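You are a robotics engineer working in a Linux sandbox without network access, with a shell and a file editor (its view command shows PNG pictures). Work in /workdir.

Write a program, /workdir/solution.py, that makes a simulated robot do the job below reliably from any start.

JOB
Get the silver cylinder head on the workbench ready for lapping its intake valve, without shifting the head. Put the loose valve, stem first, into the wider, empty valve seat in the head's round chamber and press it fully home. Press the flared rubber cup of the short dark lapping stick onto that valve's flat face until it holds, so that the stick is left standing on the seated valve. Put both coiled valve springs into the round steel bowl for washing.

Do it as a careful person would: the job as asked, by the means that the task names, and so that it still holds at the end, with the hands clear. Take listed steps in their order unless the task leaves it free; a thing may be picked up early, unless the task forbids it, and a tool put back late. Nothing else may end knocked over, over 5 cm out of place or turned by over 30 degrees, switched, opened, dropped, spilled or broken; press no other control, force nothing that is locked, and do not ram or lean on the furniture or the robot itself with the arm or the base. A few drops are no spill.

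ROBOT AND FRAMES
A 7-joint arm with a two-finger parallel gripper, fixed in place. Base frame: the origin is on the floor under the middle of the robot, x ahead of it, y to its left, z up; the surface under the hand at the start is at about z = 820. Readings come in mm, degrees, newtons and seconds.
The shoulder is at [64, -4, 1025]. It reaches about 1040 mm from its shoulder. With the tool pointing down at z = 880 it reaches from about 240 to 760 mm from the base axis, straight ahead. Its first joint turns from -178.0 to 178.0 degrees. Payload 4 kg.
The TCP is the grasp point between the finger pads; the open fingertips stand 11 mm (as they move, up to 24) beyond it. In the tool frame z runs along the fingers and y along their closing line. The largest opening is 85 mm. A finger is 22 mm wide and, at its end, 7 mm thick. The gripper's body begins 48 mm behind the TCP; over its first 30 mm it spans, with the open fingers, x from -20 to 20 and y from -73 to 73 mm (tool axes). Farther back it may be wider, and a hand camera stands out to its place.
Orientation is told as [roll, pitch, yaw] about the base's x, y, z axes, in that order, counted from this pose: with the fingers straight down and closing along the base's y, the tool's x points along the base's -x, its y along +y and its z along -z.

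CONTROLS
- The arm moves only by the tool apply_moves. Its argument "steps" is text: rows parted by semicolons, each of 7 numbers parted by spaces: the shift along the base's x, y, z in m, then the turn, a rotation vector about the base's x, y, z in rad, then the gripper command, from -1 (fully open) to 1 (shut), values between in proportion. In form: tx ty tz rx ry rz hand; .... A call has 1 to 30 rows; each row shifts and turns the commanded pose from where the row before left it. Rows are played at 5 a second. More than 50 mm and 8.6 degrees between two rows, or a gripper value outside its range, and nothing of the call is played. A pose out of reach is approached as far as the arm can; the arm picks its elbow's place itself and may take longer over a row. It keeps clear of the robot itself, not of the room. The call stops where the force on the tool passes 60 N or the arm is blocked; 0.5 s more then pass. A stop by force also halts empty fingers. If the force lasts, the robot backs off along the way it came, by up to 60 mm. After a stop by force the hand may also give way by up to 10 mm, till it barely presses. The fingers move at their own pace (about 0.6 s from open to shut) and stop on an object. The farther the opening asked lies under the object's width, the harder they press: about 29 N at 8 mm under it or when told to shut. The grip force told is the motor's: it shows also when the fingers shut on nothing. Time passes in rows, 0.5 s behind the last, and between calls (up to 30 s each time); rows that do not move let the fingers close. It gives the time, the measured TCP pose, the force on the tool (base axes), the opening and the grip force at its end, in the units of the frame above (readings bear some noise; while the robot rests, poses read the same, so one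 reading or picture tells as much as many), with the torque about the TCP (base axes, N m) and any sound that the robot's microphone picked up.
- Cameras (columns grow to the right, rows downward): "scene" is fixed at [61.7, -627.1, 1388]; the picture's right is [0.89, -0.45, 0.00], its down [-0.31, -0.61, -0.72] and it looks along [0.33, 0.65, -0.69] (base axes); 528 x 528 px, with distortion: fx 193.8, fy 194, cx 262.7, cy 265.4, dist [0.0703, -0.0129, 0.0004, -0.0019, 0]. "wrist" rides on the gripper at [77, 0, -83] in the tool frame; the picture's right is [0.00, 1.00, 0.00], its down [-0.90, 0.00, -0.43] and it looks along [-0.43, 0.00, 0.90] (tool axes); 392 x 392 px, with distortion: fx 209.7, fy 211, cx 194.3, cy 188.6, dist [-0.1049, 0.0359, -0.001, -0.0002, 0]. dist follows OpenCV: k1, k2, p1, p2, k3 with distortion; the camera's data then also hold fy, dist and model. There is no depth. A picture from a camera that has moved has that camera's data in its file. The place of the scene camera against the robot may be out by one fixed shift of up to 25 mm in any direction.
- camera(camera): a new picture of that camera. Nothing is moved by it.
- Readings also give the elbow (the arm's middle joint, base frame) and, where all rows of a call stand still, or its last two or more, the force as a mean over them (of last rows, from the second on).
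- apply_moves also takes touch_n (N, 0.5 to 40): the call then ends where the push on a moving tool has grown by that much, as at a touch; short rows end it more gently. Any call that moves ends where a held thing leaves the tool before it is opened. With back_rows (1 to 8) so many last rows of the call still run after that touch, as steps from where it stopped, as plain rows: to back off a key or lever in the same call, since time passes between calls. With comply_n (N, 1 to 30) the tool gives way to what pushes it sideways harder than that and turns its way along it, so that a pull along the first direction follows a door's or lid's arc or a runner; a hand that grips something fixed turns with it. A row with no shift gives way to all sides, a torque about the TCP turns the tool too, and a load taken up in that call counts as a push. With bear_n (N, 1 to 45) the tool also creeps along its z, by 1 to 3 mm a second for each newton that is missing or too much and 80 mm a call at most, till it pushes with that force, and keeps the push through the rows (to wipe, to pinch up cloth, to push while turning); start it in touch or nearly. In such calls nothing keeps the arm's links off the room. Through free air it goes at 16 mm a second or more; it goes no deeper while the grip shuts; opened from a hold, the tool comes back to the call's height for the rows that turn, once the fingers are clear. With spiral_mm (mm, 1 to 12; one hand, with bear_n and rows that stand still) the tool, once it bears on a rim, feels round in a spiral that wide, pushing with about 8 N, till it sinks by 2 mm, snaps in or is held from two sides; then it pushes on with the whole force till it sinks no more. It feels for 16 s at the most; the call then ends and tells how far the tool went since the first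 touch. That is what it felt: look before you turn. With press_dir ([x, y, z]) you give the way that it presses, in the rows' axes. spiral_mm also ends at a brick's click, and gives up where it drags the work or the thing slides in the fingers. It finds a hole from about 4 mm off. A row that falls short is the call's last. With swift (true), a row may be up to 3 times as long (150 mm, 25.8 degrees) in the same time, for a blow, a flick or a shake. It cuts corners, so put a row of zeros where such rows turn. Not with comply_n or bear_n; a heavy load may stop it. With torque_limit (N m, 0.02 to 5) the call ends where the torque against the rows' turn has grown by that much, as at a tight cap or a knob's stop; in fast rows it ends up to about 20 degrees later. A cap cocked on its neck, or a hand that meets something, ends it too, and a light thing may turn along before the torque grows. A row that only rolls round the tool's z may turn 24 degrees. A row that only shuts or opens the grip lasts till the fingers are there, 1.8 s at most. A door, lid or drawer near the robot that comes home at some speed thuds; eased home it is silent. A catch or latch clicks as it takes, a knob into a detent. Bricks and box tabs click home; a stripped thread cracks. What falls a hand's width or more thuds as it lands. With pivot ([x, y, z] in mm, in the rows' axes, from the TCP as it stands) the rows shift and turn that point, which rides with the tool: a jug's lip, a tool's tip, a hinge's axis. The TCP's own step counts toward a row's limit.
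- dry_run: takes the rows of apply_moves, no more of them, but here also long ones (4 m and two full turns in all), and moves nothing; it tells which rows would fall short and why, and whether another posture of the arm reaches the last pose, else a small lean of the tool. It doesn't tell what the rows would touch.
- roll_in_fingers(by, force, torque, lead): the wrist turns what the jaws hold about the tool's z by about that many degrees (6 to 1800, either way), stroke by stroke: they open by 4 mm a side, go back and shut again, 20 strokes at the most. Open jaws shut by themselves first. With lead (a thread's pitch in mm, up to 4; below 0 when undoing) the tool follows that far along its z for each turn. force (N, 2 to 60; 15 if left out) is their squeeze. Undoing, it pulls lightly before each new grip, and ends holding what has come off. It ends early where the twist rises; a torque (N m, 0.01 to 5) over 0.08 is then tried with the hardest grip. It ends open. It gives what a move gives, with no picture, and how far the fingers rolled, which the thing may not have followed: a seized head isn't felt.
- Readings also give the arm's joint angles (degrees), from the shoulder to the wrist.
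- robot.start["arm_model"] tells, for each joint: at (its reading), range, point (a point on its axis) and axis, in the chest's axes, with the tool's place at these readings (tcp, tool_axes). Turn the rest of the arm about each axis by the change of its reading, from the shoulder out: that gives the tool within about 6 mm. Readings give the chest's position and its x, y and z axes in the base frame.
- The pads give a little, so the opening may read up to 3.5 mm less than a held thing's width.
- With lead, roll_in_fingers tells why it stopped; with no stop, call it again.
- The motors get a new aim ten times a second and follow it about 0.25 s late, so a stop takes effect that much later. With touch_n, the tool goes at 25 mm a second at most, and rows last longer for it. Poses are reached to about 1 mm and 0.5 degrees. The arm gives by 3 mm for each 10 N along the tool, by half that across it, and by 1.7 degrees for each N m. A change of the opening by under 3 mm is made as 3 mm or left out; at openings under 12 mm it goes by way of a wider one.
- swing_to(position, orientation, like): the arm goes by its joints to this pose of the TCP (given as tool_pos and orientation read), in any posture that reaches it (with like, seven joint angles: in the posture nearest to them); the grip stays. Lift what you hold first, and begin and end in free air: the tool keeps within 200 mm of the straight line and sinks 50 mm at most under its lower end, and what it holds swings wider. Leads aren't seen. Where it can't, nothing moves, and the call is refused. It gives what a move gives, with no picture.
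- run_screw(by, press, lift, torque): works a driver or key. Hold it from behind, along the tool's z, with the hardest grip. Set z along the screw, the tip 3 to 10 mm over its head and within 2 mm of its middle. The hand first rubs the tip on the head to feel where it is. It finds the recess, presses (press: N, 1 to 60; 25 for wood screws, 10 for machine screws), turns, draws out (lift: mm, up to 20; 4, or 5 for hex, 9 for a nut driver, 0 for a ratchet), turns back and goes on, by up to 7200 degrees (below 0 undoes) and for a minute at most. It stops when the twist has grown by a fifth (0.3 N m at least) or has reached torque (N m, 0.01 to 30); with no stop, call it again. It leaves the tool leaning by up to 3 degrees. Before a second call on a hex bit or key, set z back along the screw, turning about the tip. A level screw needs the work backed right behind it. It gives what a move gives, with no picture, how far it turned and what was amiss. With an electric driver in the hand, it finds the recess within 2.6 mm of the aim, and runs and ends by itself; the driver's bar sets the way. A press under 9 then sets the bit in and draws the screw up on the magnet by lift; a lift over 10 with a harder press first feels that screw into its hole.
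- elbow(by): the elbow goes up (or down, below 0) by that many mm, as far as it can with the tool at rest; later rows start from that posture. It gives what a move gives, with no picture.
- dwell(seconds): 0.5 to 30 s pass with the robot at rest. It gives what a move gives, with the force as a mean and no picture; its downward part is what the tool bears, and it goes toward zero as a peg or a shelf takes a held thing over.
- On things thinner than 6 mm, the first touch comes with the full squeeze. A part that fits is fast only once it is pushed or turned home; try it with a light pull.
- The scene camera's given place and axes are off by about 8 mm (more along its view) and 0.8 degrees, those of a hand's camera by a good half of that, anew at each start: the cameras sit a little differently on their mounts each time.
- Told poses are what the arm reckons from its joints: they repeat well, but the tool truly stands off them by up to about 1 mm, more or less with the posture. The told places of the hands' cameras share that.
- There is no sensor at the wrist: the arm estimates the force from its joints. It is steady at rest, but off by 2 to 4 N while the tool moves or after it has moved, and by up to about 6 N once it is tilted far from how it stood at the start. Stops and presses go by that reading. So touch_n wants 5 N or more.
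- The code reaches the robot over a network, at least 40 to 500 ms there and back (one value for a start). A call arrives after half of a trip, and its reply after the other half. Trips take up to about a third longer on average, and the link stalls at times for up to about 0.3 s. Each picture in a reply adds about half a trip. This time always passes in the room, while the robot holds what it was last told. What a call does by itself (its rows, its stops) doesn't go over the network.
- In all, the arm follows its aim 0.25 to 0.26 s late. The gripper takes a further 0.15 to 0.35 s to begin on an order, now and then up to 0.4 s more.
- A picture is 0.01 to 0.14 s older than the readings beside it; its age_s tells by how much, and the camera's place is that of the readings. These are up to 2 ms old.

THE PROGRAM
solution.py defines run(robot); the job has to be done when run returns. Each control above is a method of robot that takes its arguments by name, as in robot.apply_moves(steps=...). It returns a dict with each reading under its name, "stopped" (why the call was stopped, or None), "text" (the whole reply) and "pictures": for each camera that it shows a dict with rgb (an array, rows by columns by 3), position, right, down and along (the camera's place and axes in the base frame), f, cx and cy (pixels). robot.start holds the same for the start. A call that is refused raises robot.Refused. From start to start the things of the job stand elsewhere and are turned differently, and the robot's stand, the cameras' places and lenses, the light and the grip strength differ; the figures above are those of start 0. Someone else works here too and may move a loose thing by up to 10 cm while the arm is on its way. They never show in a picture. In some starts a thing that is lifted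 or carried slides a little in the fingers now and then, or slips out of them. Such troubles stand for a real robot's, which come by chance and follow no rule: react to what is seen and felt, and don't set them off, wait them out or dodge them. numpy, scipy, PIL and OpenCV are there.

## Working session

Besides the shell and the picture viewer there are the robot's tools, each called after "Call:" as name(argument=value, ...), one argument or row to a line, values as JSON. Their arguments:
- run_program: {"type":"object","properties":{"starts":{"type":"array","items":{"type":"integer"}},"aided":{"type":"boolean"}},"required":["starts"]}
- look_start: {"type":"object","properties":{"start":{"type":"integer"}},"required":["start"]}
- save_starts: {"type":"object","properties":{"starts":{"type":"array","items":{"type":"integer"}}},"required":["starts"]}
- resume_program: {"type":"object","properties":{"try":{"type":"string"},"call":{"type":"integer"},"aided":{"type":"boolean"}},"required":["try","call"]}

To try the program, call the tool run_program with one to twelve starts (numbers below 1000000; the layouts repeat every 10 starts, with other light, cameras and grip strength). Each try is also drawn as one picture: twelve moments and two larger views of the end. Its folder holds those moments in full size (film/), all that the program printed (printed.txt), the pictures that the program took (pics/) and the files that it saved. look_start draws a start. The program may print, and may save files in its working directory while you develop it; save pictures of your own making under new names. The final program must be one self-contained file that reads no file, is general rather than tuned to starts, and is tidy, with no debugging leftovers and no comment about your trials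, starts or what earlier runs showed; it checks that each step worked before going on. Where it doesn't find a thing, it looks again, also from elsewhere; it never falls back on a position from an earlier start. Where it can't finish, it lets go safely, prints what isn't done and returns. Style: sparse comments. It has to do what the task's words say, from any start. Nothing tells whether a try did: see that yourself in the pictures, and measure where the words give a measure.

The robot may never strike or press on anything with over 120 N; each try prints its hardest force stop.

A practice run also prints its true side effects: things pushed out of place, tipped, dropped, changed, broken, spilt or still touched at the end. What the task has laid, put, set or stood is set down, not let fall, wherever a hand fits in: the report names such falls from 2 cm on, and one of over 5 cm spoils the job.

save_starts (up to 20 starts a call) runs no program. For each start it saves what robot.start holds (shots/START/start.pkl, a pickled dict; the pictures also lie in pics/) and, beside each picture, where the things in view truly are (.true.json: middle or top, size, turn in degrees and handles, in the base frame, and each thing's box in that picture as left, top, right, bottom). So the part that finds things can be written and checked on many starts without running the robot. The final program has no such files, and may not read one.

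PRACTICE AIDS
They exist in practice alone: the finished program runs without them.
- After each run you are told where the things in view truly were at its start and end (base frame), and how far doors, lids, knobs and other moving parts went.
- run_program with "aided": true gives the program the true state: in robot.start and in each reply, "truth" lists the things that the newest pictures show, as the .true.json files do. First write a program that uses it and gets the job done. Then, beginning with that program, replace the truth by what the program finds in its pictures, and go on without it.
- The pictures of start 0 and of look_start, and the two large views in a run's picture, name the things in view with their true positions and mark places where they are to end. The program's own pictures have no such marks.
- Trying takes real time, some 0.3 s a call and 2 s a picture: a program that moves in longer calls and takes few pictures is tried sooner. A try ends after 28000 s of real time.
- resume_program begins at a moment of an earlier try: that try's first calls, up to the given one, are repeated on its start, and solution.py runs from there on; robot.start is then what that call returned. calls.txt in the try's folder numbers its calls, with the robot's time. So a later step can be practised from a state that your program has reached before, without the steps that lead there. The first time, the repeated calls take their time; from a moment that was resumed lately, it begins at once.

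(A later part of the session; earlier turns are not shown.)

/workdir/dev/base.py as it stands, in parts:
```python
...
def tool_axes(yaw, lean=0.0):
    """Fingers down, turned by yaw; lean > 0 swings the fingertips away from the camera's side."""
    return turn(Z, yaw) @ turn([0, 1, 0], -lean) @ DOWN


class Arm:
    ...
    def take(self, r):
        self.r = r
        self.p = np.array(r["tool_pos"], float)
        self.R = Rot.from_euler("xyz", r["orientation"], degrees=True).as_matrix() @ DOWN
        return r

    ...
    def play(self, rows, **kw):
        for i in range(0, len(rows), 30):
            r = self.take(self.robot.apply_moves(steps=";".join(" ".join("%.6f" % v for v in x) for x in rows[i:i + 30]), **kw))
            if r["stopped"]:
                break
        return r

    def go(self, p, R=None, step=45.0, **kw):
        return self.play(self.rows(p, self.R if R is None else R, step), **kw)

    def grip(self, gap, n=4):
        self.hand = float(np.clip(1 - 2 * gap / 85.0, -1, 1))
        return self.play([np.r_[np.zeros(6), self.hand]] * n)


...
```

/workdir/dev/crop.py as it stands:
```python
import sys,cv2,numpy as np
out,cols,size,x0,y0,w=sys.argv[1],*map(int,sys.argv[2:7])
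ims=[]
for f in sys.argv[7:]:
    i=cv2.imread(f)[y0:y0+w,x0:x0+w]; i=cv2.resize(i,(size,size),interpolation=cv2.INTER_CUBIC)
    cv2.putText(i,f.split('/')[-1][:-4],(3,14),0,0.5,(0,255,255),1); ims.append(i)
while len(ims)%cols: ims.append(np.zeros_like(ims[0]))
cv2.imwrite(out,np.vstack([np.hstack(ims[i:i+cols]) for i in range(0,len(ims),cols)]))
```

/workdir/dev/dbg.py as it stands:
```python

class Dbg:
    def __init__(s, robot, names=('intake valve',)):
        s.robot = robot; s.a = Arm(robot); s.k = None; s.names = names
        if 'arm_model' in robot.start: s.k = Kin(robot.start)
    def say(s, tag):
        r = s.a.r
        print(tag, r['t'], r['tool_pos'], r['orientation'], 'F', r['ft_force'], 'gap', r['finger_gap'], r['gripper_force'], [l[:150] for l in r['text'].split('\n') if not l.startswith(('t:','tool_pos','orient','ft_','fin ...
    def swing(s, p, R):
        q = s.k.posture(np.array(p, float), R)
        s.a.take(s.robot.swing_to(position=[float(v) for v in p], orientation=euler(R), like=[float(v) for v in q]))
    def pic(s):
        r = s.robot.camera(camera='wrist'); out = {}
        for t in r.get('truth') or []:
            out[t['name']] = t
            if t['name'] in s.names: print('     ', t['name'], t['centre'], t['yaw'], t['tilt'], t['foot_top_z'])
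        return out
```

```bash
cd /workdir; cat > dev/ex5.py <<'EOF'

def run(robot):
    d = Dbg(robot, ('intake valve', 'cylinder head')); a = d.a; say = d.say; pic = d.pic
    d.names = ('intake valve',)
    a.hand = 1.0
    def rel(x, y, z, **kw):
        a.play([np.r_[x / 1000, y / 1000, z / 1000, 0, 0, 0, a.hand]] + [np.r_[np.zeros(6), a.hand]] * 2, **kw)
    rel(1.9, -2.3, 0); say('side'); pic()
    rel(0, 0, -5); say('down'); pic()
    for i in range(6):
        rel(0, 0, -1); say('down'); pic()
    for i in range(4):
        rel(0, 0, -3.5, touch_n=6); say('down'); pic()
    a.grip(40); say('open'); pic()
    a.take(robot.dwell(seconds=3)); pic()
EOF
cat dev/base.py dev/dbg.py dev/ex5.py > solution.py
```

```text
(no output)
```

Call:
resume_program(
  try="runs/009_start8",
  call=15,
  aided=true,
)

```text
start 8: the program ran to its end; ended at 50 s after 28 calls; force stops 0; side effects: bench intake valve is still touched; picture: runs/011_start8/film.png
truly, at the start (base frame, mm): intake valve middle [571.0, -353.0, 827.0], turned 105.0 degrees; valve spring middle [390.0, -570.0, 840.0], turned 90.0 degrees; steel wash bowl middle [335.0, -229.0, 850.0], turned -90.0 degrees; valve spring middle [378.0, -535.0, 840.0], turned 130.0 degrees; exhaust valve middle [523.0, -167.0, 867.0], turned -180.0 degrees; cylinder head middle [534.0, -185.0, 865.0], turned -180.0 degrees; wire brush middle [492.0, 59.0, 828.0], turned 70.0 degrees; tube cap middle [628.0, -59.0, 830.0], turned 115.0 degrees; valve paste tube middle [620.0, -30.0, 829.0], turned 115.0 degrees; oil can middle [280.0, 100.0, 913.0], turned -110.0 degrees; lapping stick middle [700.0, -330.0, 853.0], turned 90.0 degrees
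truly, at the end (base frame, mm): intake valve middle [524.0, -196.0, 912.0], turned 30.0 degrees; valve spring middle [390.0, -570.0, 840.0], turned 90.0 degrees; steel wash bowl middle [335.0, -229.0, 850.0], turned -90.0 degrees; valve spring middle [378.0, -535.0, 840.0], turned 130.0 degrees; cylinder head middle [534.0, -185.0, 865.0], turned -180.0 degrees; valve paste tube middle [620.0, -30.0, 829.0], turned 115.0 degrees; lapping stick middle [700.0, -330.0, 853.0], turned 90.0 degrees; spring retainer middle [390.0, -450.0, 826.0], turned 90.0 degrees; wire brush middle [492.0, 59.0, 828.0], turned 70.0 degrees; spring retainer middle [420.0, -480.0, 826.0], turned 90.0 degrees; steel valve tray middle [400.0, -510.0, 842.0], turned 96.0 degrees; oil can middle [280.0, 100.0, 913.0], turned -110.0 degrees
side 29.5 [511.3, -202.2, 960.5] [-0.3, -54.5, 40.5] F [-1.2, 0.1, 0.3] gap 24.4 26.8 ['mean force: [-1.08, 0.07, 0.06]']
      intake valve [522.0, -192.0, 917.0] 28.0 1 [883.0, 952.0]
down 30.8 [511.2, -202.5, 955.3] [-0.4, -54.5, 40.5] F [-0.1, -1.5, 0.5] gap 24.4 26.5 ['mean force: [-0.05, -1.43, 0.54]']
      intake valve [522.0, -192.0, 912.0] 28.0 1 [878.0, 946.0]
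down 32.1 [511.3, -202.6, 955.2] [-0.5, -54.6, 40.6] F [0.6, -1.6, 3.1] gap 24.4 26.7 ['mean force: [0.38, -1.53, 2.27]']
      intake valve [523.0, -192.0, 912.0] 28.0 1 [878.0, 946.0]
down 33.5 [511.2, -202.7, 955.2] [-0.5, -54.7, 40.7] F [0.3, -1.5, 5.4] gap 24.4 26.5 ['mean force: [0.23, -1.48, 5.05]']
      intake valve [523.0, -192.0, 912.0] 28.0 1 [878.0, 946.0]
down 34.8 [511.2, -202.7, 955.1] [-0.5, -54.7, 40.7] F [-0.1, -1.4, 7.4] gap 24.4 26.5 ['mean force: [-0.08, -1.44, 7.0]']
      intake valve [523.0, -192.0, 912.0] 28.0 1 [878.0, 946.0]
down 36.1 [511.3, -202.7, 955.1] [-0.6, -54.8, 40.8] F [-0.1, -1.4, 9.2] gap 24.4 26.3 ['mean force: [-0.11, -1.35, 8.93]']
      intake valve [523.0, -192.0, 912.0] 28.0 1 [878.0, 946.0]
down 37.4 [511.3, -202.7, 955.1] [-0.6, -54.8, 40.8] F [0.0, -1.4, 9.2] gap 24.4 26.5 ['mean force: [0.0, -1.41, 9.2]']
      intake valve [523.0, -192.0, 912.0] 28.0 1 [878.0, 946.0]
down 38.7 [511.6, -202.9, 955.0] [-0.7, -54.9, 40.9] F [0.4, -1.7, 10.7] gap 24.4 26.9 ['mean force: [0.24, -1.62, 10.59]']
      intake valve [523.0, -192.0, 912.0] 28.0 1 [878.0, 946.0]
down 40.0 [512.0, -203.4, 952.0] [-0.9, -55.1, 41.0] F [1.4, -2.7, 13.6] gap 24.4 26.9 ['mean force: [1.34, -2.31, 14.11]']
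      intake valve [523.0, -192.0, 912.0] 28.0 2 [877.0, 946.0]
down 41.4 [511.9, -203.1, 949.3] [-0.9, -55.1, 41.1] F [1.3, -1.7, 15.2] gap 24.4 26.6 ['mean force: [1.23, -1.81, 15.1]']
      intake valve [523.0, -192.0, 912.0] 28.0 2 [877.0, 946.0]
down 42.7 [511.7, -203.1, 945.6] [-1.0, -55.1, 41.1] F [1.6, -1.6, 16.4] gap 24.4 26.2 ['mean force: [1.68, -1.75, 16.41]']
      intake valve [523.0, -192.0, 912.0] 28.0 2 [877.0, 946.0]
down 44.0 [511.6, -203.8, 942.0] [-0.9, -55.0, 41.0] F [1.9, -2.9, 14.9] gap 24.4 27.0 ['mean force: [1.97, -2.86, 15.22]']
      intake valve [523.0, -193.0, 912.0] 28.0 2 [877.0, 946.0]
open 46.3 [511.3, -203.9, 942.1] [-0.8, -55.0, 40.9] F [2.2, -1.8, 2.2] gap 40.0 0.0 ['mean force: [2.11, -1.87, 2.59]']
      intake valve [524.0, -196.0, 912.0] 30.0 9 [876.0, 947.0]
      intake valve [524.0, -196.0, 912.0] 30.0 9 [876.0, 947.0]
```

```bash
cd /workdir
cat > dev/ex5.py <<'EOF'

def run(robot):
    d = Dbg(robot); a = d.a; say = d.say; pic = d.pic
    a.hand = 1.0
    def row(x, y, z): return np.r_[x / 1000, y / 1000, z / 1000, 0, 0, 0, a.hand]
    a.play([row(1.9, -2.3, 0), row(0, 0, -3), row(0, 0, -3), row(0, 0, 0)]); say('c'); pic()
    cur = np.zeros(2)
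    g = np.arange(-2, 2.1, 0.5)
    for j, y in enumerate(g):
        out = []
        for x in (g if j % 2 == 0 else g[::-1]):
            dx, dy = np.array([x, y]) - cur; cur = np.array([x, y])
            a.play([row(0, 0, 3), row(0, 0, 0), row(dx, dy, 0), row(0, 0, 0), row(0, 0, -2), row(0, 0, -1), row(0, 0, 0)])
            out.append('%.1f,%.1f:%.1f/%.1f' % (a.p[0] - 511, a.p[1] + 202, a.p[2] - 955, a.r['ft_force'][2]))
        print(' '.join(out if j % 2 == 0 else out[::-1])); pic()
EOF
cat dev/base.py dev/dbg.py dev/ex5.py > solution.py
```

```text
(no output)
```

Call:
resume_program(
  try="runs/009_start8",
  call=15,
  aided=true,
)

```text
start 8: the program ran to its end; ended at 193 s after 92 calls; force stops 0; side effects: bench intake valve is still touched; picture: runs/012_start8/film.png
truly, at the start (base frame, mm): intake valve middle [571.0, -353.0, 827.0], turned 105.0 degrees; valve spring middle [390.0, -570.0, 840.0], turned 90.0 degrees; steel wash bowl middle [335.0, -229.0, 850.0], turned -90.0 degrees; valve spring middle [378.0, -535.0, 840.0], turned 130.0 degrees; exhaust valve middle [523.0, -167.0, 867.0], turned -180.0 degrees; cylinder head middle [534.0, -185.0, 865.0], turned -180.0 degrees; wire brush middle [492.0, 59.0, 828.0], turned 70.0 degrees; tube cap middle [628.0, -59.0, 830.0], turned 115.0 degrees; valve paste tube middle [620.0, -30.0, 829.0], turned 115.0 degrees; oil can middle [280.0, 100.0, 913.0], turned -110.0 degrees; lapping stick middle [700.0, -330.0, 853.0], turned 90.0 degrees
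truly, at the end (base frame, mm): intake valve middle [524.0, -191.0, 912.0], turned 28.0 degrees; valve spring middle [390.0, -570.0, 840.0], turned 90.0 degrees; steel wash bowl middle [335.0, -229.0, 850.0], turned -90.0 degrees; valve spring middle [378.0, -535.0, 840.0], turned 130.0 degrees; exhaust valve middle [523.0, -167.0, 867.0], turned -180.0 degrees; cylinder head middle [534.0, -185.0, 865.0], turned -180.0 degrees; lapping stick middle [700.0, -330.0, 853.0], turned 90.0 degrees; wire brush middle [492.0, 59.0, 828.0], turned 70.0 degrees; spring retainer middle [390.0, -450.0, 826.0], turned 90.0 degrees; spring retainer middle [420.0, -480.0, 826.0], turned 90.0 degrees; steel valve tray middle [400.0, -510.0, 842.0], turned 96.0 degrees; oil can middle [280.0, 100.0, 913.0], turned -110.0 degrees
c 29.7 [511.5, -202.4, 955.0] [-0.4, -54.6, 40.6] F [-0.7, -0.1, 3.6] gap 24.4 26.8 []
      intake valve [523.0, -192.0, 912.0] 28.0 1 [878.0, 946.0]
-1.9,-3.0:0.3/3.0 -1.4,-2.9:0.3/2.3 -0.9,-3.0:0.4/2.2 -0.1,-2.6:0.2/3.0 0.0,-2.7:0.2/3.0 0.7,-2.7:-0.1/1.2 1.2,-2.4:-0.5/1.0 1.2,-2.3:-1.1/0.8 1.4,-2.5:-0.8/1.1
      intake valve [524.0, -194.0, 911.0] 28.0 1 [877.0, 945.0]
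-1.8,-2.2:0.2/3.6 -1.0,-2.1:0.2/4.3 -0.6,-2.3:0.2/3.6 -0.5,-1.9:0.2/3.9 0.8,-2.1:-0.3/0.7 0.8,-2.3:-0.6/0.6 0.7,-2.2:-0.2/1.0 1.8,-2.5:-1.0/0.5 2.4,-2.1:0.4/1.8
      intake valve [521.0, -194.0, 912.0] 28.0 1 [878.0, 946.0]
-2.2,-1.7:0.2/1.3 -1.2,-1.8:0.1/2.4 -0.5,-1.8:0.1/2.5 -0.5,-2.1:0.1/2.9 0.3,-1.8:0.2/3.4 0.4,-2.1:0.2/2.9 1.1,-1.4:0.0/1.0 1.3,-1.8:-0.4/-0.1 2.2,-1.3:-0.4/0.9
      intake valve [524.0, -193.0, 911.0] 28.0 1 [877.0, 946.0]
-2.1,-1.7:0.1/3.0 -1.9,-1.4:0.1/2.1 -0.3,-1.2:0.3/1.5 -0.3,-1.2:0.3/2.8 0.0,-1.6:0.3/2.9 1.4,-1.4:-0.2/0.7 1.1,-1.0:0.2/1.8 1.7,-1.4:-0.8/0.4 2.2,-1.4:-0.5/0.6
      intake valve [520.0, -193.0, 912.0] 28.0 2 [878.0, 946.0]
-1.5,-1.0:0.1/2.3 -1.6,-1.1:0.1/1.9 -1.0,-0.4:0.2/2.0 -0.5,-0.9:0.1/2.4 0.1,-0.7:0.2/3.4 0.1,-0.8:0.2/1.8 1.4,-0.7:0.3/4.0 1.4,-0.9:0.3/3.7 2.1,-0.4:0.3/2.5
      intake valve [524.0, -192.0, 912.0] 28.0 2 [877.0, 946.0]
-1.7,-0.2:0.2/1.3 -0.9,-0.2:0.1/3.1 -0.6,-0.3:0.0/2.6 -0.6,-0.2:0.0/2.7 -0.1,-0.5:0.0/2.7 0.7,0.3:0.2/1.6 1.6,-0.2:0.2/2.4 1.6,0.0:0.3/2.4 2.1,-0.5:0.2/3.2
      intake valve [520.0, -192.0, 912.0] 28.0 2 [877.0, 947.0]
-1.7,-0.3:0.2/-0.1 -1.8,-0.2:0.2/0.8 -1.2,0.5:0.1/3.0 -0.8,0.0:0.0/3.3 0.2,0.4:0.2/4.0 0.3,0.2:0.3/2.3 1.6,0.0:0.2/3.6 1.9,0.5:0.3/2.7 2.0,0.4:0.2/3.4
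      intake valve [523.0, -192.0, 912.0] 28.0 2 [877.0, 947.0]
-2.0,1.4:0.2/1.8 -1.2,0.6:0.3/2.8 -0.9,0.8:0.2/3.5 0.2,0.5:0.2/2.0 0.2,0.5:0.2/1.3 0.3,0.6:0.1/3.8 1.3,0.8:0.3/2.4 1.3,0.8:0.2/4.7 2.1,0.4:0.3/2.7
      intake valve [520.0, -191.0, 912.0] 28.0 2 [877.0, 947.0]
-1.9,1.2:0.1/3.7 -1.9,1.2:0.2/1.8 -0.8,1.8:0.1/2.6 -0.5,0.7:0.0/4.0 0.2,1.5:0.0/3.6 0.2,1.4:0.0/3.1 1.6,1.0:0.1/1.8 1.3,1.2:0.2/1.3 2.1,1.0:0.1/3.2
      intake valve [524.0, -191.0, 912.0] 28.0 2 [877.0, 947.0]
```

```bash
cd /workdir
cat > dev/ex5.py <<'EOF'

def run(robot):
    d = Dbg(robot); a = d.a; say = d.say; pic = d.pic
    a.hand = 1.0
    def row(x, y, z): return np.r_[x / 1000, y / 1000, z / 1000, 0, 0, 0, a.hand]
    a.play([row(2.8, -4.0, 0), row(0, 0, -3), row(0, 0, 0)]); say('c')
    for i in range(7):
        a.play([row(0, 0, -1.5), row(0, 0, -1.5), row(0, 0, 0)]); say('down')
        if a.r['ft_force'][2] > 8: break
    pic()
    a.grip(36); say('open'); pic()
    a.take(robot.dwell(seconds=2)); pic()
    a.go(a.p - a.R[:, 2] * 40); pic()
    R3 = tool_axes(180, 0)
    a.go(a.p + [0, 0, 60])
    a.go([523, -190, 1000], R3); a.grip(0); pic()
    a.go([523, -191, 965], R3); pic()
    a.go([523, -191, 915], R3, touch_n=6, step=4); say('touch'); pic()
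    for f in (6, 10, 15, 20, 25, 30):
        a.play([np.r_[np.zeros(6), 1]] * 8, bear_n=f); say('bear %d' % f)
    a.go([523, -190, 980], R3); pic()
    a.go([490, -193, 945], tool_axes(180, -25)); a.grip(60); pic()
EOF
cat dev/base.py dev/dbg.py dev/ex5.py > solution.py
```

```text
(no output)
```

Call:
resume_program(
  try="runs/009_start8",
  call=15,
  aided=true,
)

```text
start 8: the program ran to its end; ended at 73 s after 34 calls; force stops 0; side effects: none; picture: runs/013_start8/film.png
truly, at the start (base frame, mm): intake valve middle [571.0, -353.0, 827.0], turned 105.0 degrees; valve spring middle [390.0, -570.0, 840.0], turned 90.0 degrees; steel wash bowl middle [335.0, -229.0, 850.0], turned -90.0 degrees; valve spring middle [378.0, -535.0, 840.0], turned 130.0 degrees; exhaust valve middle [523.0, -167.0, 867.0], turned -180.0 degrees; cylinder head middle [534.0, -185.0, 865.0], turned -180.0 degrees; wire brush middle [492.0, 59.0, 828.0], turned 70.0 degrees; tube cap middle [628.0, -59.0, 830.0], turned 115.0 degrees; valve paste tube middle [620.0, -30.0, 829.0], turned 115.0 degrees; oil can middle [280.0, 100.0, 913.0], turned -110.0 degrees; lapping stick middle [700.0, -330.0, 853.0], turned 90.0 degrees
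truly, at the end (base frame, mm): intake valve middle [523.0, -193.0, 867.0], turned 26.0 degrees; valve spring middle [390.0, -570.0, 840.0], turned 90.0 degrees; steel wash bowl middle [335.0, -229.0, 850.0], turned -90.0 degrees; valve spring middle [378.0, -535.0, 840.0], turned 130.0 degrees; exhaust valve middle [523.0, -167.0, 867.0], turned -180.0 degrees; cylinder head middle [534.0, -185.0, 865.0], turned -180.0 degrees; tube cap middle [628.0, -59.0, 830.0], turned 115.0 degrees; valve paste tube middle [620.0, -30.0, 829.0], turned 115.0 degrees; lapping stick middle [700.0, -330.0, 853.0], turned 90.0 degrees; wire brush middle [492.0, 59.0, 828.0], turned 70.0 degrees; spring retainer middle [390.0, -450.0, 826.0], turned 90.0 degrees; spring retainer middle [420.0, -480.0, 826.0], turned 90.0 degrees; steel valve tray middle [400.0, -510.0, 842.0], turned 96.0 degrees; oil can middle [280.0, 100.0, 913.0], turned -110.0 degrees
c 29.5 [512.2, -203.9, 957.3] [-0.3, -54.5, 40.5] F [-0.8, -0.3, 1.0] gap 24.4 27.2 []
down 30.7 [512.1, -204.2, 954.5] [-0.3, -54.5, 40.5] F [-0.4, -1.3, 1.1] gap 24.4 26.9 []
down 31.9 [512.2, -204.2, 951.2] [-0.3, -54.5, 40.5] F [-0.1, -0.9, 0.7] gap 24.4 26.8 []
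down 33.1 [512.1, -204.2, 948.0] [-0.3, -54.5, 40.5] F [-1.4, -1.2, 1.9] gap 24.4 27.1 []
down 34.2 [512.1, -204.3, 945.7] [-0.3, -54.5, 40.5] F [-1.1, -1.1, 3.0] gap 24.4 27.4 []
down 35.4 [512.2, -204.2, 942.9] [-0.3, -54.5, 40.5] F [-0.7, -0.9, 2.8] gap 24.4 26.4 []
down 36.6 [512.1, -204.3, 939.0] [-0.3, -54.5, 40.5] F [-1.0, -1.2, 2.6] gap 24.4 26.8 []
down 37.8 [512.2, -204.4, 936.4] [-0.3, -54.5, 40.5] F [-1.2, -1.5, 2.6] gap 24.4 26.9 []
      intake valve [524.0, -194.0, 893.0] 28.0 1 [859.0, 927.0]
open 39.9 [512.2, -204.4, 936.4] [-0.3, -54.5, 40.5] F [-1.1, -1.2, 2.8] gap 36.4 0.0 ['mean force: [-1.1, -1.28, 2.72]']
      intake valve [523.0, -193.0, 867.0] 26.0 0 [833.0, 902.0]
      intake valve [523.0, -193.0, 867.0] 26.0 0 [833.0, 902.0]
touch 55.3 [522.8, -191.4, 925.0] [0.1, 0.3, 179.6] F [0.1, 2.4, 1.8] gap 0.0 17.3 ["stopped in row 12: the force on the tool changed by as much as was asked; the commanded pose now lies on the row's line, as far along as the tool got"]
      intake valve [523.0, -193.0, 867.0] 26.0 0 [833.0, 901.0]
bear 6 57.6 [522.9, -191.4, 925.0] [0.1, 0.3, 179.6] F [-1.0, 2.8, 6.3] gap 0.0 17.4 ['mean force: [-0.73, 2.72, 5.71]']
bear 10 59.8 [522.9, -191.4, 925.0] [0.2, 0.4, 179.6] F [-1.7, 3.2, 10.0] gap 0.0 17.2 ['mean force: [-1.62, 3.03, 9.39]']
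bear 15 62.0 [522.9, -191.4, 924.9] [0.2, 0.4, 179.6] F [-3.0, 3.5, 14.9] gap 0.0 17.0 ['mean force: [-2.97, 3.51, 14.56]']
bear 20 64.2 [522.9, -191.3, 924.9] [0.3, 0.4, 179.6] F [-4.4, 4.0, 19.8] gap 0.0 16.7 ['mean force: [-4.25, 4.0, 19.43]']
bear 25 66.3 [522.9, -191.3, 924.9] [0.3, 0.5, 179.6] F [-5.6, 4.5, 25.0] gap 0.0 16.8 ['mean force: [-5.56, 4.49, 24.47]']
bear 30 68.5 [522.9, -191.3, 924.9] [0.4, 0.5, 179.6] F [-6.9, 4.9, 30.0] gap 0.0 17.0 ['mean force: [-6.92, 5.0, 29.53]']
      intake valve [523.0, -193.0, 867.0] 26.0 0 [833.0, 902.0]
      intake valve [523.0, -193.0, 867.0] 26.0 0 [833.0, 902.0]
```

```bash
cd /workdir
tail -3 runs/013_start8/calls.txt; cat > dev/ex5.py <<'EOF'

def run(robot):
    d = Dbg(robot, ('lapping stick', 'intake valve')); a = d.a; say = d.say; pic = d.pic
    a.hand = 0.0
    def row(x, y, z): return np.r_[x / 1000, y / 1000, z / 1000, 0, 0, 0, a.hand]
    R = tool_axes(160, 0)
    a.go(a.p + [0, 0, 60]); a.go([690, -325, 1000], R)
    a.go([700, -330, 930], R); pic()
    a.go([700, -330, 888], R); say('at'); pic()
    a.grip(0); say('grip'); pic()
    for i in range(2):
        a.play([row(0, 0, 2), row(0, 0, 0), row(0, 0, 0)]); say('up')
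    a.go([700, -330, 1010], R); say('lifted'); pic()
    a.go([523, -193, 1010], R); pic()
    a.go([523, -193, 976], R); say('over'); pic()
    a.go([523, -193, 960], R, touch_n=5, step=3); say('touch'); pic()
    for f in (5, 8, 11, 14, 18, 22):
        a.play([np.r_[np.zeros(6), 1]] * 8, bear_n=f); say('bear %d' % f)
    pic()
    a.play([row(0, 0, 1.5)] * 4 + [row(0, 0, 0)] * 2); say('up'); pic()
    for i in range(4):
        a.play([row(0, 0, 2), row(0, 0, 0), row(0, 0, 0)]); say('up'); pic()
EOF
cat dev/base.py dev/dbg.py dev/ex5.py > solution.py
```

```text
47 71.0 s apply_moves
48 73.0 s apply_moves
49 73.1 s camera
```

Call:
resume_program(
  try="runs/013_start8",
  call=48,
  aided=true,
)

```text
start 8: the program ran to its end; ended at 119 s after 35 calls; force stops 0; side effects: bench lapping stick is still touched; picture: runs/014_start8/film.png
truly, at the start (base frame, mm): intake valve middle [571.0, -353.0, 827.0], turned 105.0 degrees; valve spring middle [390.0, -570.0, 840.0], turned 90.0 degrees; steel wash bowl middle [335.0, -229.0, 850.0], turned -90.0 degrees; valve spring middle [378.0, -535.0, 840.0], turned 130.0 degrees; exhaust valve middle [523.0, -167.0, 867.0], turned -180.0 degrees; cylinder head middle [534.0, -185.0, 865.0], turned -180.0 degrees; wire brush middle [492.0, 59.0, 828.0], turned 70.0 degrees; tube cap middle [628.0, -59.0, 830.0], turned 115.0 degrees; valve paste tube middle [620.0, -30.0, 829.0], turned 115.0 degrees; oil can middle [280.0, 100.0, 913.0], turned -110.0 degrees; lapping stick middle [700.0, -330.0, 853.0], turned 90.0 degrees
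truly, at the end (base frame, mm): intake valve middle [523.0, -193.0, 867.0], turned 27.0 degrees; valve spring middle [390.0, -570.0, 840.0], turned 90.0 degrees; steel wash bowl middle [335.0, -229.0, 850.0], turned -90.0 degrees; valve spring middle [378.0, -535.0, 840.0], turned 130.0 degrees; lapping stick middle [527.0, -194.0, 945.0], turned 84.0 degrees; exhaust valve middle [523.0, -167.0, 867.0], turned -179.0 degrees; cylinder head middle [534.0, -184.0, 865.0], turned -179.0 degrees; tube cap middle [628.0, -59.0, 830.0], turned 115.0 degrees; valve paste tube middle [620.0, -30.0, 829.0], turned 115.0 degrees; wire brush middle [492.0, 59.0, 828.0], turned 70.0 degrees; spring retainer middle [390.0, -450.0, 826.0], turned 90.0 degrees; spring retainer middle [420.0, -480.0, 826.0], turned 90.0 degrees; steel valve tray middle [400.0, -510.0, 842.0], turned 96.0 degrees; oil can middle [280.0, 100.0, 913.0], turned -110.0 degrees
.0]
touch 97.8 [522.6, -192.6, 977.1] [-0.1, 0.2, 160.2] F [-1.9, 1.4, 0.9] gap 12.0 26.4 ["stopped in row 3: the force on the tool changed by as much as was asked; the commanded pose now lies on the row's line, as far along as the tool got"]
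      intake valve [523.0, -193.0, 867.0] 27.0 0 [833.0, 902.0]
      lapping stick [527.0, -194.0, 942.0] 85.0 6 [908.0, 976.0]
bear 5 100.1 [522.9, -192.8, 977.1] [-0.1, 0.3, 160.2] F [-2.7, 2.2, 5.7] gap 12.0 26.8 ['mean force: [-2.44, 1.94, 4.59]']
bear 8 102.3 [522.9, -192.8, 977.0] [-0.1, 0.3, 160.2] F [-2.2, 1.4, 8.6] gap 12.0 26.8 ['mean force: [-1.95, 1.27, 7.59]']
bear 11 104.5 [523.0, -192.7, 977.0] [-0.1, 0.4, 160.2] F [-3.0, 1.8, 11.9] gap 12.0 26.7 ['mean force: [-2.71, 1.67, 10.56]']
bear 14 106.7 [523.2, -192.7, 977.0] [-0.1, 0.4, 160.2] F [-3.2, 2.0, 13.4] gap 12.0 27.2 ['mean force: [-3.35, 2.07, 13.41]']
bear 18 108.9 [523.8, -192.7, 976.7] [0.0, 0.6, 160.2] F [-4.1, 2.4, 18.0] gap 12.0 26.5 ['mean force: [-4.17, 2.5, 17.56]']
bear 22 111.0 [523.3, -193.1, 972.2] [-0.1, 0.7, 160.2] F [-3.5, 2.8, 20.2] gap 11.6 26.5 ['mean force: [-3.74, 2.86, 19.82]']
      intake valve [523.0, -193.0, 867.0] 27.0 0 [833.0, 901.0]
      lapping stick [528.0, -195.0, 942.0] 84.0 7 [908.0, 976.0]
up 113.0 [523.4, -193.1, 972.3] [0.0, 0.6, 160.1] F [-1.4, 2.1, 10.8] gap 11.6 26.7 ['mean force: [-1.27, 2.09, 10.74]']
      intake valve [523.0, -193.0, 867.0] 27.0 0 [833.0, 901.0]
      lapping stick [528.0, -195.0, 942.0] 84.0 7 [908.0, 976.0]
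up 114.3 [523.3, -193.1, 972.4] [0.0, 0.5, 160.1] F [-0.8, 1.7, 7.4] gap 11.6 26.7 ['mean force: [-0.64, 1.67, 7.42]']
      intake valve [523.0, -193.0, 867.0] 27.0 0 [833.0, 901.0]
      lapping stick [528.0, -195.0, 942.0] 84.0 7 [908.0, 976.0]
up 115.6 [523.2, -193.0, 972.4] [0.0, 0.4, 160.1] F [-0.1, 1.4, 4.4] gap 11.6 26.4 ['mean force: [-0.02, 1.34, 4.13]']
      intake valve [523.0, -193.0, 867.0] 27.0 0 [833.0, 901.0]
      lapping stick [528.0, -195.0, 942.0] 84.0 7 [908.0, 977.0]
up 117.7 [522.5, -192.1, 972.5] [-0.1, 0.1, 160.1] F [-0.2, 2.0, 0.3] gap 11.6 26.5 ['mean force: [-0.25, 1.86, 0.66]']
      intake valve [523.0, -193.0, 867.0] 27.0 0 [833.0, 901.0]
      lapping stick [527.0, -194.0, 942.0] 84.0 7 [908.0, 976.0]
up 119.0 [522.4, -192.3, 974.9] [-0.1, 0.1, 160.1] F [-0.7, 2.6, -0.5] gap 11.6 26.7 ['mean force: [-0.6, 2.51, -0.43]']
      intake valve [523.0, -193.0, 867.0] 27.0 0 [833.0, 901.0]
      lapping stick [527.0, -194.0, 945.0] 84.0 7 [910.0, 979.0]
```

```bash
cd /workdir; head -24 runs/014_start8/printed.txt | grep -v "intake" | cut -c1-200; F=($(ls runs/014_start8/pics/*wrist.png)); echo ${#F[@]}; python3 dev/crop.py tmp/a.png 4 392 95 130 200 ${F[@]:1:8}
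```

```text
      lapping stick [700.0, -330.0, 853.0] 90.0 0 [820.0, 886.0]
at 85.9 [697.9, -328.5, 887.6] [0.0, 0.5, 160.0] F [0.5, 1.0, -0.6] gap 42.8 0.1 []
      lapping stick [700.0, -330.0, 853.0] 90.0 0 [820.0, 886.0]
grip 88.4 [697.9, -328.6, 887.6] [0.0, 0.5, 160.0] F [0.5, 1.0, -0.5] gap 12.0 27.1 ['mean force: [0.6, 1.02, -0.55]']
      lapping stick [700.0, -330.0, 853.0] 90.0 0 [820.0, 886.0]
up 89.3 [697.9, -328.6, 887.6] [0.0, 0.5, 160.0] F [0.8, 1.0, -0.7] gap 12.0 26.8 ['out of reach, approached as far as the arm can: row 1 (row 1: joint 4 at its end (1 is at the shoulder); short by 3.
up 90.5 [697.6, -328.6, 889.6] [0.0, 0.6, 160.0] F [0.6, 1.9, -0.8] gap 12.0 26.6 ['mean force: [0.71, 1.87, -0.83]']
lifted 92.2 [695.9, -328.5, 899.1] [0.1, 0.7, 160.0] F [1.0, 2.0, -2.5] gap 12.0 26.6 ['out of reach, approached as far as the arm can: row 1 (row 1: joint 4 at its end (1 is at the shoulder); short b
      lapping stick [698.0, -329.0, 864.0] 90.0 0 [831.0, 898.0]
      lapping stick [529.0, -195.0, 975.0] 84.0 5 [941.0, 1009.0]
over 96.5 [522.9, -192.7, 977.1] [-0.1, 0.3, 160.2] F [-1.0, 1.8, 1.7] gap 12.0 26.6 []
      lapping stick [528.0, -195.0, 942.0] 85.0 6 [908.0, 976.0]
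touch 97.8 [522.6, -192.6, 977.1] [-0.1, 0.2, 160.2] F [-1.9, 1.4, 0.9] gap 12.0 26.4 ["stopped in row 3: the force on the tool changed by as much as was asked; the commanded pose now lies on the row'
      lapping stick [527.0, -194.0, 942.0] 85.0 6 [908.0, 976.0]
bear 5 100.1 [522.9, -192.8, 977.1] [-0.1, 0.3, 160.2] F [-2.7, 2.2, 5.7] gap 12.0 26.8 ['mean force: [-2.44, 1.94, 4.59]']
bear 8 102.3 [522.9, -192.8, 977.0] [-0.1, 0.3, 160.2] F [-2.2, 1.4, 8.6] gap 12.0 26.8 ['mean force: [-1.95, 1.27, 7.59]']
bear 11 104.5 [523.0, -192.7, 977.0] [-0.1, 0.4, 160.2] F [-3.0, 1.8, 11.9] gap 12.0 26.7 ['mean force: [-2.71, 1.67, 10.56]']
bear 14 106.7 [523.2, -192.7, 977.0] [-0.1, 0.4, 160.2] F [-3.2, 2.0, 13.4] gap 12.0 27.2 ['mean force: [-3.35, 2.07, 13.41]']
bear 18 108.9 [523.8, -192.7, 976.7] [0.0, 0.6, 160.2] F [-4.1, 2.4, 18.0] gap 12.0 26.5 ['mean force: [-4.17, 2.5, 17.56]']
bear 22 111.0 [523.3, -193.1, 972.2] [-0.1, 0.7, 160.2] F [-3.5, 2.8, 20.2] gap 11.6 26.5 ['mean force: [-3.74, 2.86, 19.82]']
13
```

View /workdir/tmp/a.png

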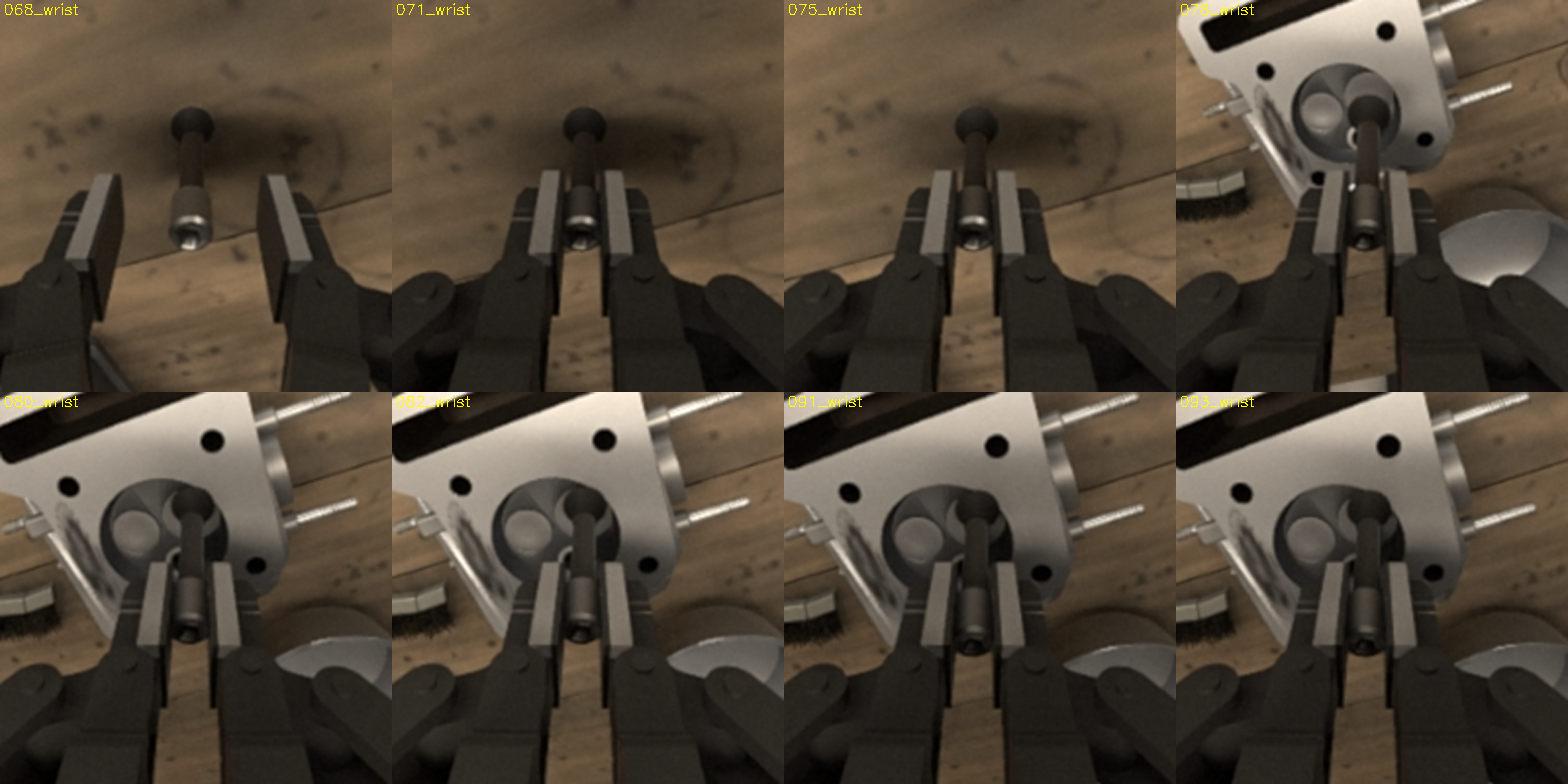

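```bash
cd /workdir; python3 - <<'EOF'
s=open('dev/ex5.py').read()
s=s.replace("R = tool_axes(160, 0)","R = tool_axes(160, -15); o = -R[:, 2] * 12")
s=s.replace("a.go([700, -330, 930], R)","a.go(o + [700, -330, 930], R)").replace("[700, -330, 888]","o + [700, -330, 876]").replace("[700, -330, 1010]","o + [700, -330, 1000]")
s=s.replace("[523, -193, 1010]","o + [523, -193, 1000]").replace("[523, -193, 976]","o + [523, -193, 964]").replace("[523, -193, 960]","o + [523, -193, 948]").replace("('lapping stick', 'intake valve')","('lapping stick',)")
s=s.replace("    for i in range(2):\n        a.play([row(0, 0, 2), row(0, 0, 0), row(0, 0, 0)]); say('up')\n","").replace("range(4):","range(8):")
open('dev/ex5.py','w').write(s)
EOF
cat dev/base.py dev/dbg.py dev/ex5.py > solution.py
```

```text
(no output)
```

Call:
resume_program(
  try="runs/013_start8",
  call=48,
  aided=true,
)

```text
start 8: the program ran to its end; ended at 112 s after 41 calls; force stops 0; side effects: bench lapping stick is still touched; picture: runs/015_start8/film.png
truly, at the start (base frame, mm): intake valve middle [571.0, -353.0, 827.0], turned 105.0 degrees; valve spring middle [390.0, -570.0, 840.0], turned 90.0 degrees; steel wash bowl middle [335.0, -229.0, 850.0], turned -90.0 degrees; valve spring middle [378.0, -535.0, 840.0], turned 130.0 degrees; exhaust valve middle [523.0, -167.0, 867.0], turned -180.0 degrees; cylinder head middle [534.0, -185.0, 865.0], turned -180.0 degrees; wire brush middle [492.0, 59.0, 828.0], turned 70.0 degrees; tube cap middle [628.0, -59.0, 830.0], turned 115.0 degrees; valve paste tube middle [620.0, -30.0, 829.0], turned 115.0 degrees; oil can middle [280.0, 100.0, 913.0], turned -110.0 degrees; lapping stick middle [700.0, -330.0, 853.0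], turned 90.0 degrees
truly, at the end (base frame, mm): intake valve middle [524.0, -193.0, 879.0], turned 24.0 degrees; valve spring middle [390.0, -570.0, 840.0], turned 90.0 degrees; steel wash bowl middle [335.0, -229.0, 850.0], turned -90.0 degrees; valve spring middle [378.0, -535.0, 840.0], turned 130.0 degrees; lapping stick middle [526.0, -194.0, 946.0], turned 88.0 degrees; exhaust valve middle [523.0, -167.0, 867.0], turned -180.0 degrees; cylinder head middle [534.0, -185.0, 865.0], turned -180.0 degrees; tube cap middle [628.0, -59.0, 830.0], turned 115.0 degrees; valve paste tube middle [620.0, -30.0, 829.0], turned 115.0 degrees; wire brush middle [492.0, 59.0, 828.0], turned 70.0 degrees; spring retainer middle [390.0, -450.0, 826.0], turned 90.0 degrees; spring retainer middle [420.0, -480.0, 826.0], turned 90.0 degrees; steel valve tray middle [400.0, -510.0, 842.0], turned 96.0 degrees; oil can middle [280.0, 100.0, 913.0], turned -110.0 degrees
, 968.0]
bear 5 88.6 [520.0, -192.3, 969.7] [0.1, 14.8, 160.1] F [-2.2, 1.6, 3.8] gap 12.0 26.8 ['mean force: [-1.95, 1.3, 4.12]']
bear 8 90.8 [520.2, -192.2, 969.6] [0.2, 14.8, 160.1] F [-3.8, 1.2, 7.3] gap 12.0 26.5 ['mean force: [-3.65, 1.36, 6.96]']
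bear 11 93.0 [520.3, -192.3, 969.6] [0.2, 14.9, 160.1] F [-5.1, 1.8, 10.5] gap 12.0 26.5 ['mean force: [-4.72, 1.67, 9.67]']
bear 14 95.2 [520.5, -192.3, 969.3] [0.2, 15.0, 160.1] F [-5.7, 1.8, 12.2] gap 12.0 27.1 ['mean force: [-5.74, 1.81, 12.11]']
bear 18 97.4 [520.8, -192.4, 969.3] [0.3, 15.2, 160.1] F [-7.4, 2.5, 16.6] gap 12.0 27.0 ['mean force: [-7.4, 2.59, 16.01]']
bear 22 99.5 [521.3, -192.5, 969.5] [0.3, 15.4, 160.1] F [-8.1, 2.6, 18.1] gap 12.0 26.7 ['mean force: [-9.3, 3.31, 19.36]']
      lapping stick [524.0, -194.0, 935.0] 89.0 2 [901.0, 968.0]
up 101.5 [521.8, -192.8, 969.8] [0.1, 15.1, 160.1] F [-6.6, 1.8, 10.2] gap 12.0 26.7 ['mean force: [-6.57, 1.93, 10.17]']
      lapping stick [525.0, -194.0, 935.0] 88.0 2 [902.0, 968.0]
up 102.8 [522.1, -192.9, 970.0] [0.1, 15.0, 160.1] F [-5.4, 1.5, 7.1] gap 12.0 27.2 ['mean force: [-5.46, 1.52, 6.93]']
      lapping stick [525.0, -194.0, 935.0] 88.0 2 [902.0, 969.0]
up 104.1 [522.3, -193.2, 970.3] [0.0, 15.0, 160.1] F [-3.4, 1.8, 3.6] gap 12.0 27.4 ['mean force: [-3.53, 1.79, 3.66]']
      lapping stick [525.0, -194.0, 936.0] 88.0 2 [902.0, 969.0]
up 105.5 [522.7, -193.1, 970.6] [0.1, 15.0, 160.1] F [-1.6, 0.0, 0.7] gap 12.0 27.3 ['mean force: [-2.33, -0.02, 1.3]']
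      lapping stick [525.0, -194.0, 936.0] 88.0 2 [903.0, 969.0]
up 106.8 [522.8, -193.2, 972.9] [0.0, 15.0, 160.1] F [-0.6, -0.7, -0.3] gap 12.0 26.6 ['mean force: [-0.64, -0.68, -0.44]']
      lapping stick [526.0, -194.0, 938.0] 88.0 2 [905.0, 972.0]
up 108.2 [522.9, -193.0, 974.9] [0.0, 14.9, 160.1] F [-1.4, -0.2, -1.4] gap 12.0 26.4 ['mean force: [-1.26, -0.28, -1.25]']
      lapping stick [526.0, -194.0, 940.0] 88.0 2 [907.0, 973.0]
up 109.5 [523.0, -193.4, 976.6] [0.0, 14.9, 160.1] F [-0.9, 0.3, -1.3] gap 12.0 26.5 ['mean force: [-1.01, 0.35, -1.22]']
      lapping stick [526.0, -194.0, 942.0] 88.0 2 [909.0, 975.0]
up 110.8 [523.3, -193.4, 978.7] [0.0, 14.9, 160.1] F [-0.8, 0.8, -1.3] gap 12.0 26.4 ['mean force: [-0.84, 0.8, -1.24]']
      lapping stick [526.0, -194.0, 944.0] 88.0 2 [910.0, 977.0]
up 112.1 [523.1, -193.3, 980.6] [0.0, 14.9, 160.1] F [-0.6, 1.2, -1.3] gap 12.0 27.0 ['mean force: [-0.73, 1.12, -1.24]']
      lapping stick [526.0, -194.0, 946.0] 88.0 2 [913.0, 979.0]
```

```bash
cd /workdir; head -14 runs/015_start8/printed.txt | cut -c1-200; grep -i -E "sound|click|thud" runs/015_start8/printed.txt | head; F=($(ls runs/015_start8/pics/*wrist.png)); echo ${#F[@]}; python3 dev/crop.py tmp/a.png 4 392 115 130 160 ${F[1]} ${F[3]} ${F[5]} ${F[6]} ${F[7]} ${F[8]} ${F[11]} ${F[16]}
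```

```text
      lapping stick [700.0, -330.0, 853.0] 90.0 0 [820.0, 886.0]
at 78.3 [696.4, -327.8, 887.9] [0.1, 15.1, 160.2] F [-0.7, 0.5, 0.6] gap 42.8 0.0 []
      lapping stick [700.0, -330.0, 853.0] 90.0 0 [820.0, 886.0]
grip 80.4 [696.8, -327.7, 888.0] [0.0, 15.1, 159.7] F [-1.2, 0.4, -0.5] gap 12.0 27.1 ['mean force: [-1.06, 0.55, -0.26]']
      lapping stick [700.0, -329.0, 853.0] 90.0 0 [820.0, 886.0]
lifted 81.7 [696.5, -329.4, 1011.1] [0.4, 14.9, 160.3] F [-0.9, 1.9, -2.1] gap 12.0 26.8 []
      lapping stick [700.0, -331.0, 976.0] 90.0 1 [943.0, 1009.0]
      lapping stick [524.0, -193.0, 977.0] 90.0 0 [944.0, 1010.0]
over 84.6 [520.2, -192.2, 975.2] [0.1, 15.0, 160.1] F [-0.9, 0.2, 0.3] gap 12.0 27.3 []
      lapping stick [524.0, -193.0, 940.0] 90.0 0 [907.0, 973.0]
touch 86.3 [519.9, -192.2, 969.9] [0.1, 14.9, 160.1] F [-1.0, 0.7, 1.7] gap 12.0 26.9 ['heard: snap', "stopped in row 5: the force on the tool changed by as much as was asked; the commanded pose now l
      lapping stick [524.0, -193.0, 935.0] 90.0 0 [902.0, 968.0]
bear 5 88.6 [520.0, -192.3, 969.7] [0.1, 14.8, 160.1] F [-2.2, 1.6, 3.8] gap 12.0 26.8 ['mean force: [-1.95, 1.3, 4.12]']
bear 8 90.8 [520.2, -192.2, 969.6] [0.2, 14.8, 160.1] F [-3.8, 1.2, 7.3] gap 12.0 26.5 ['mean force: [-3.65, 1.36, 6.96]']
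17
```

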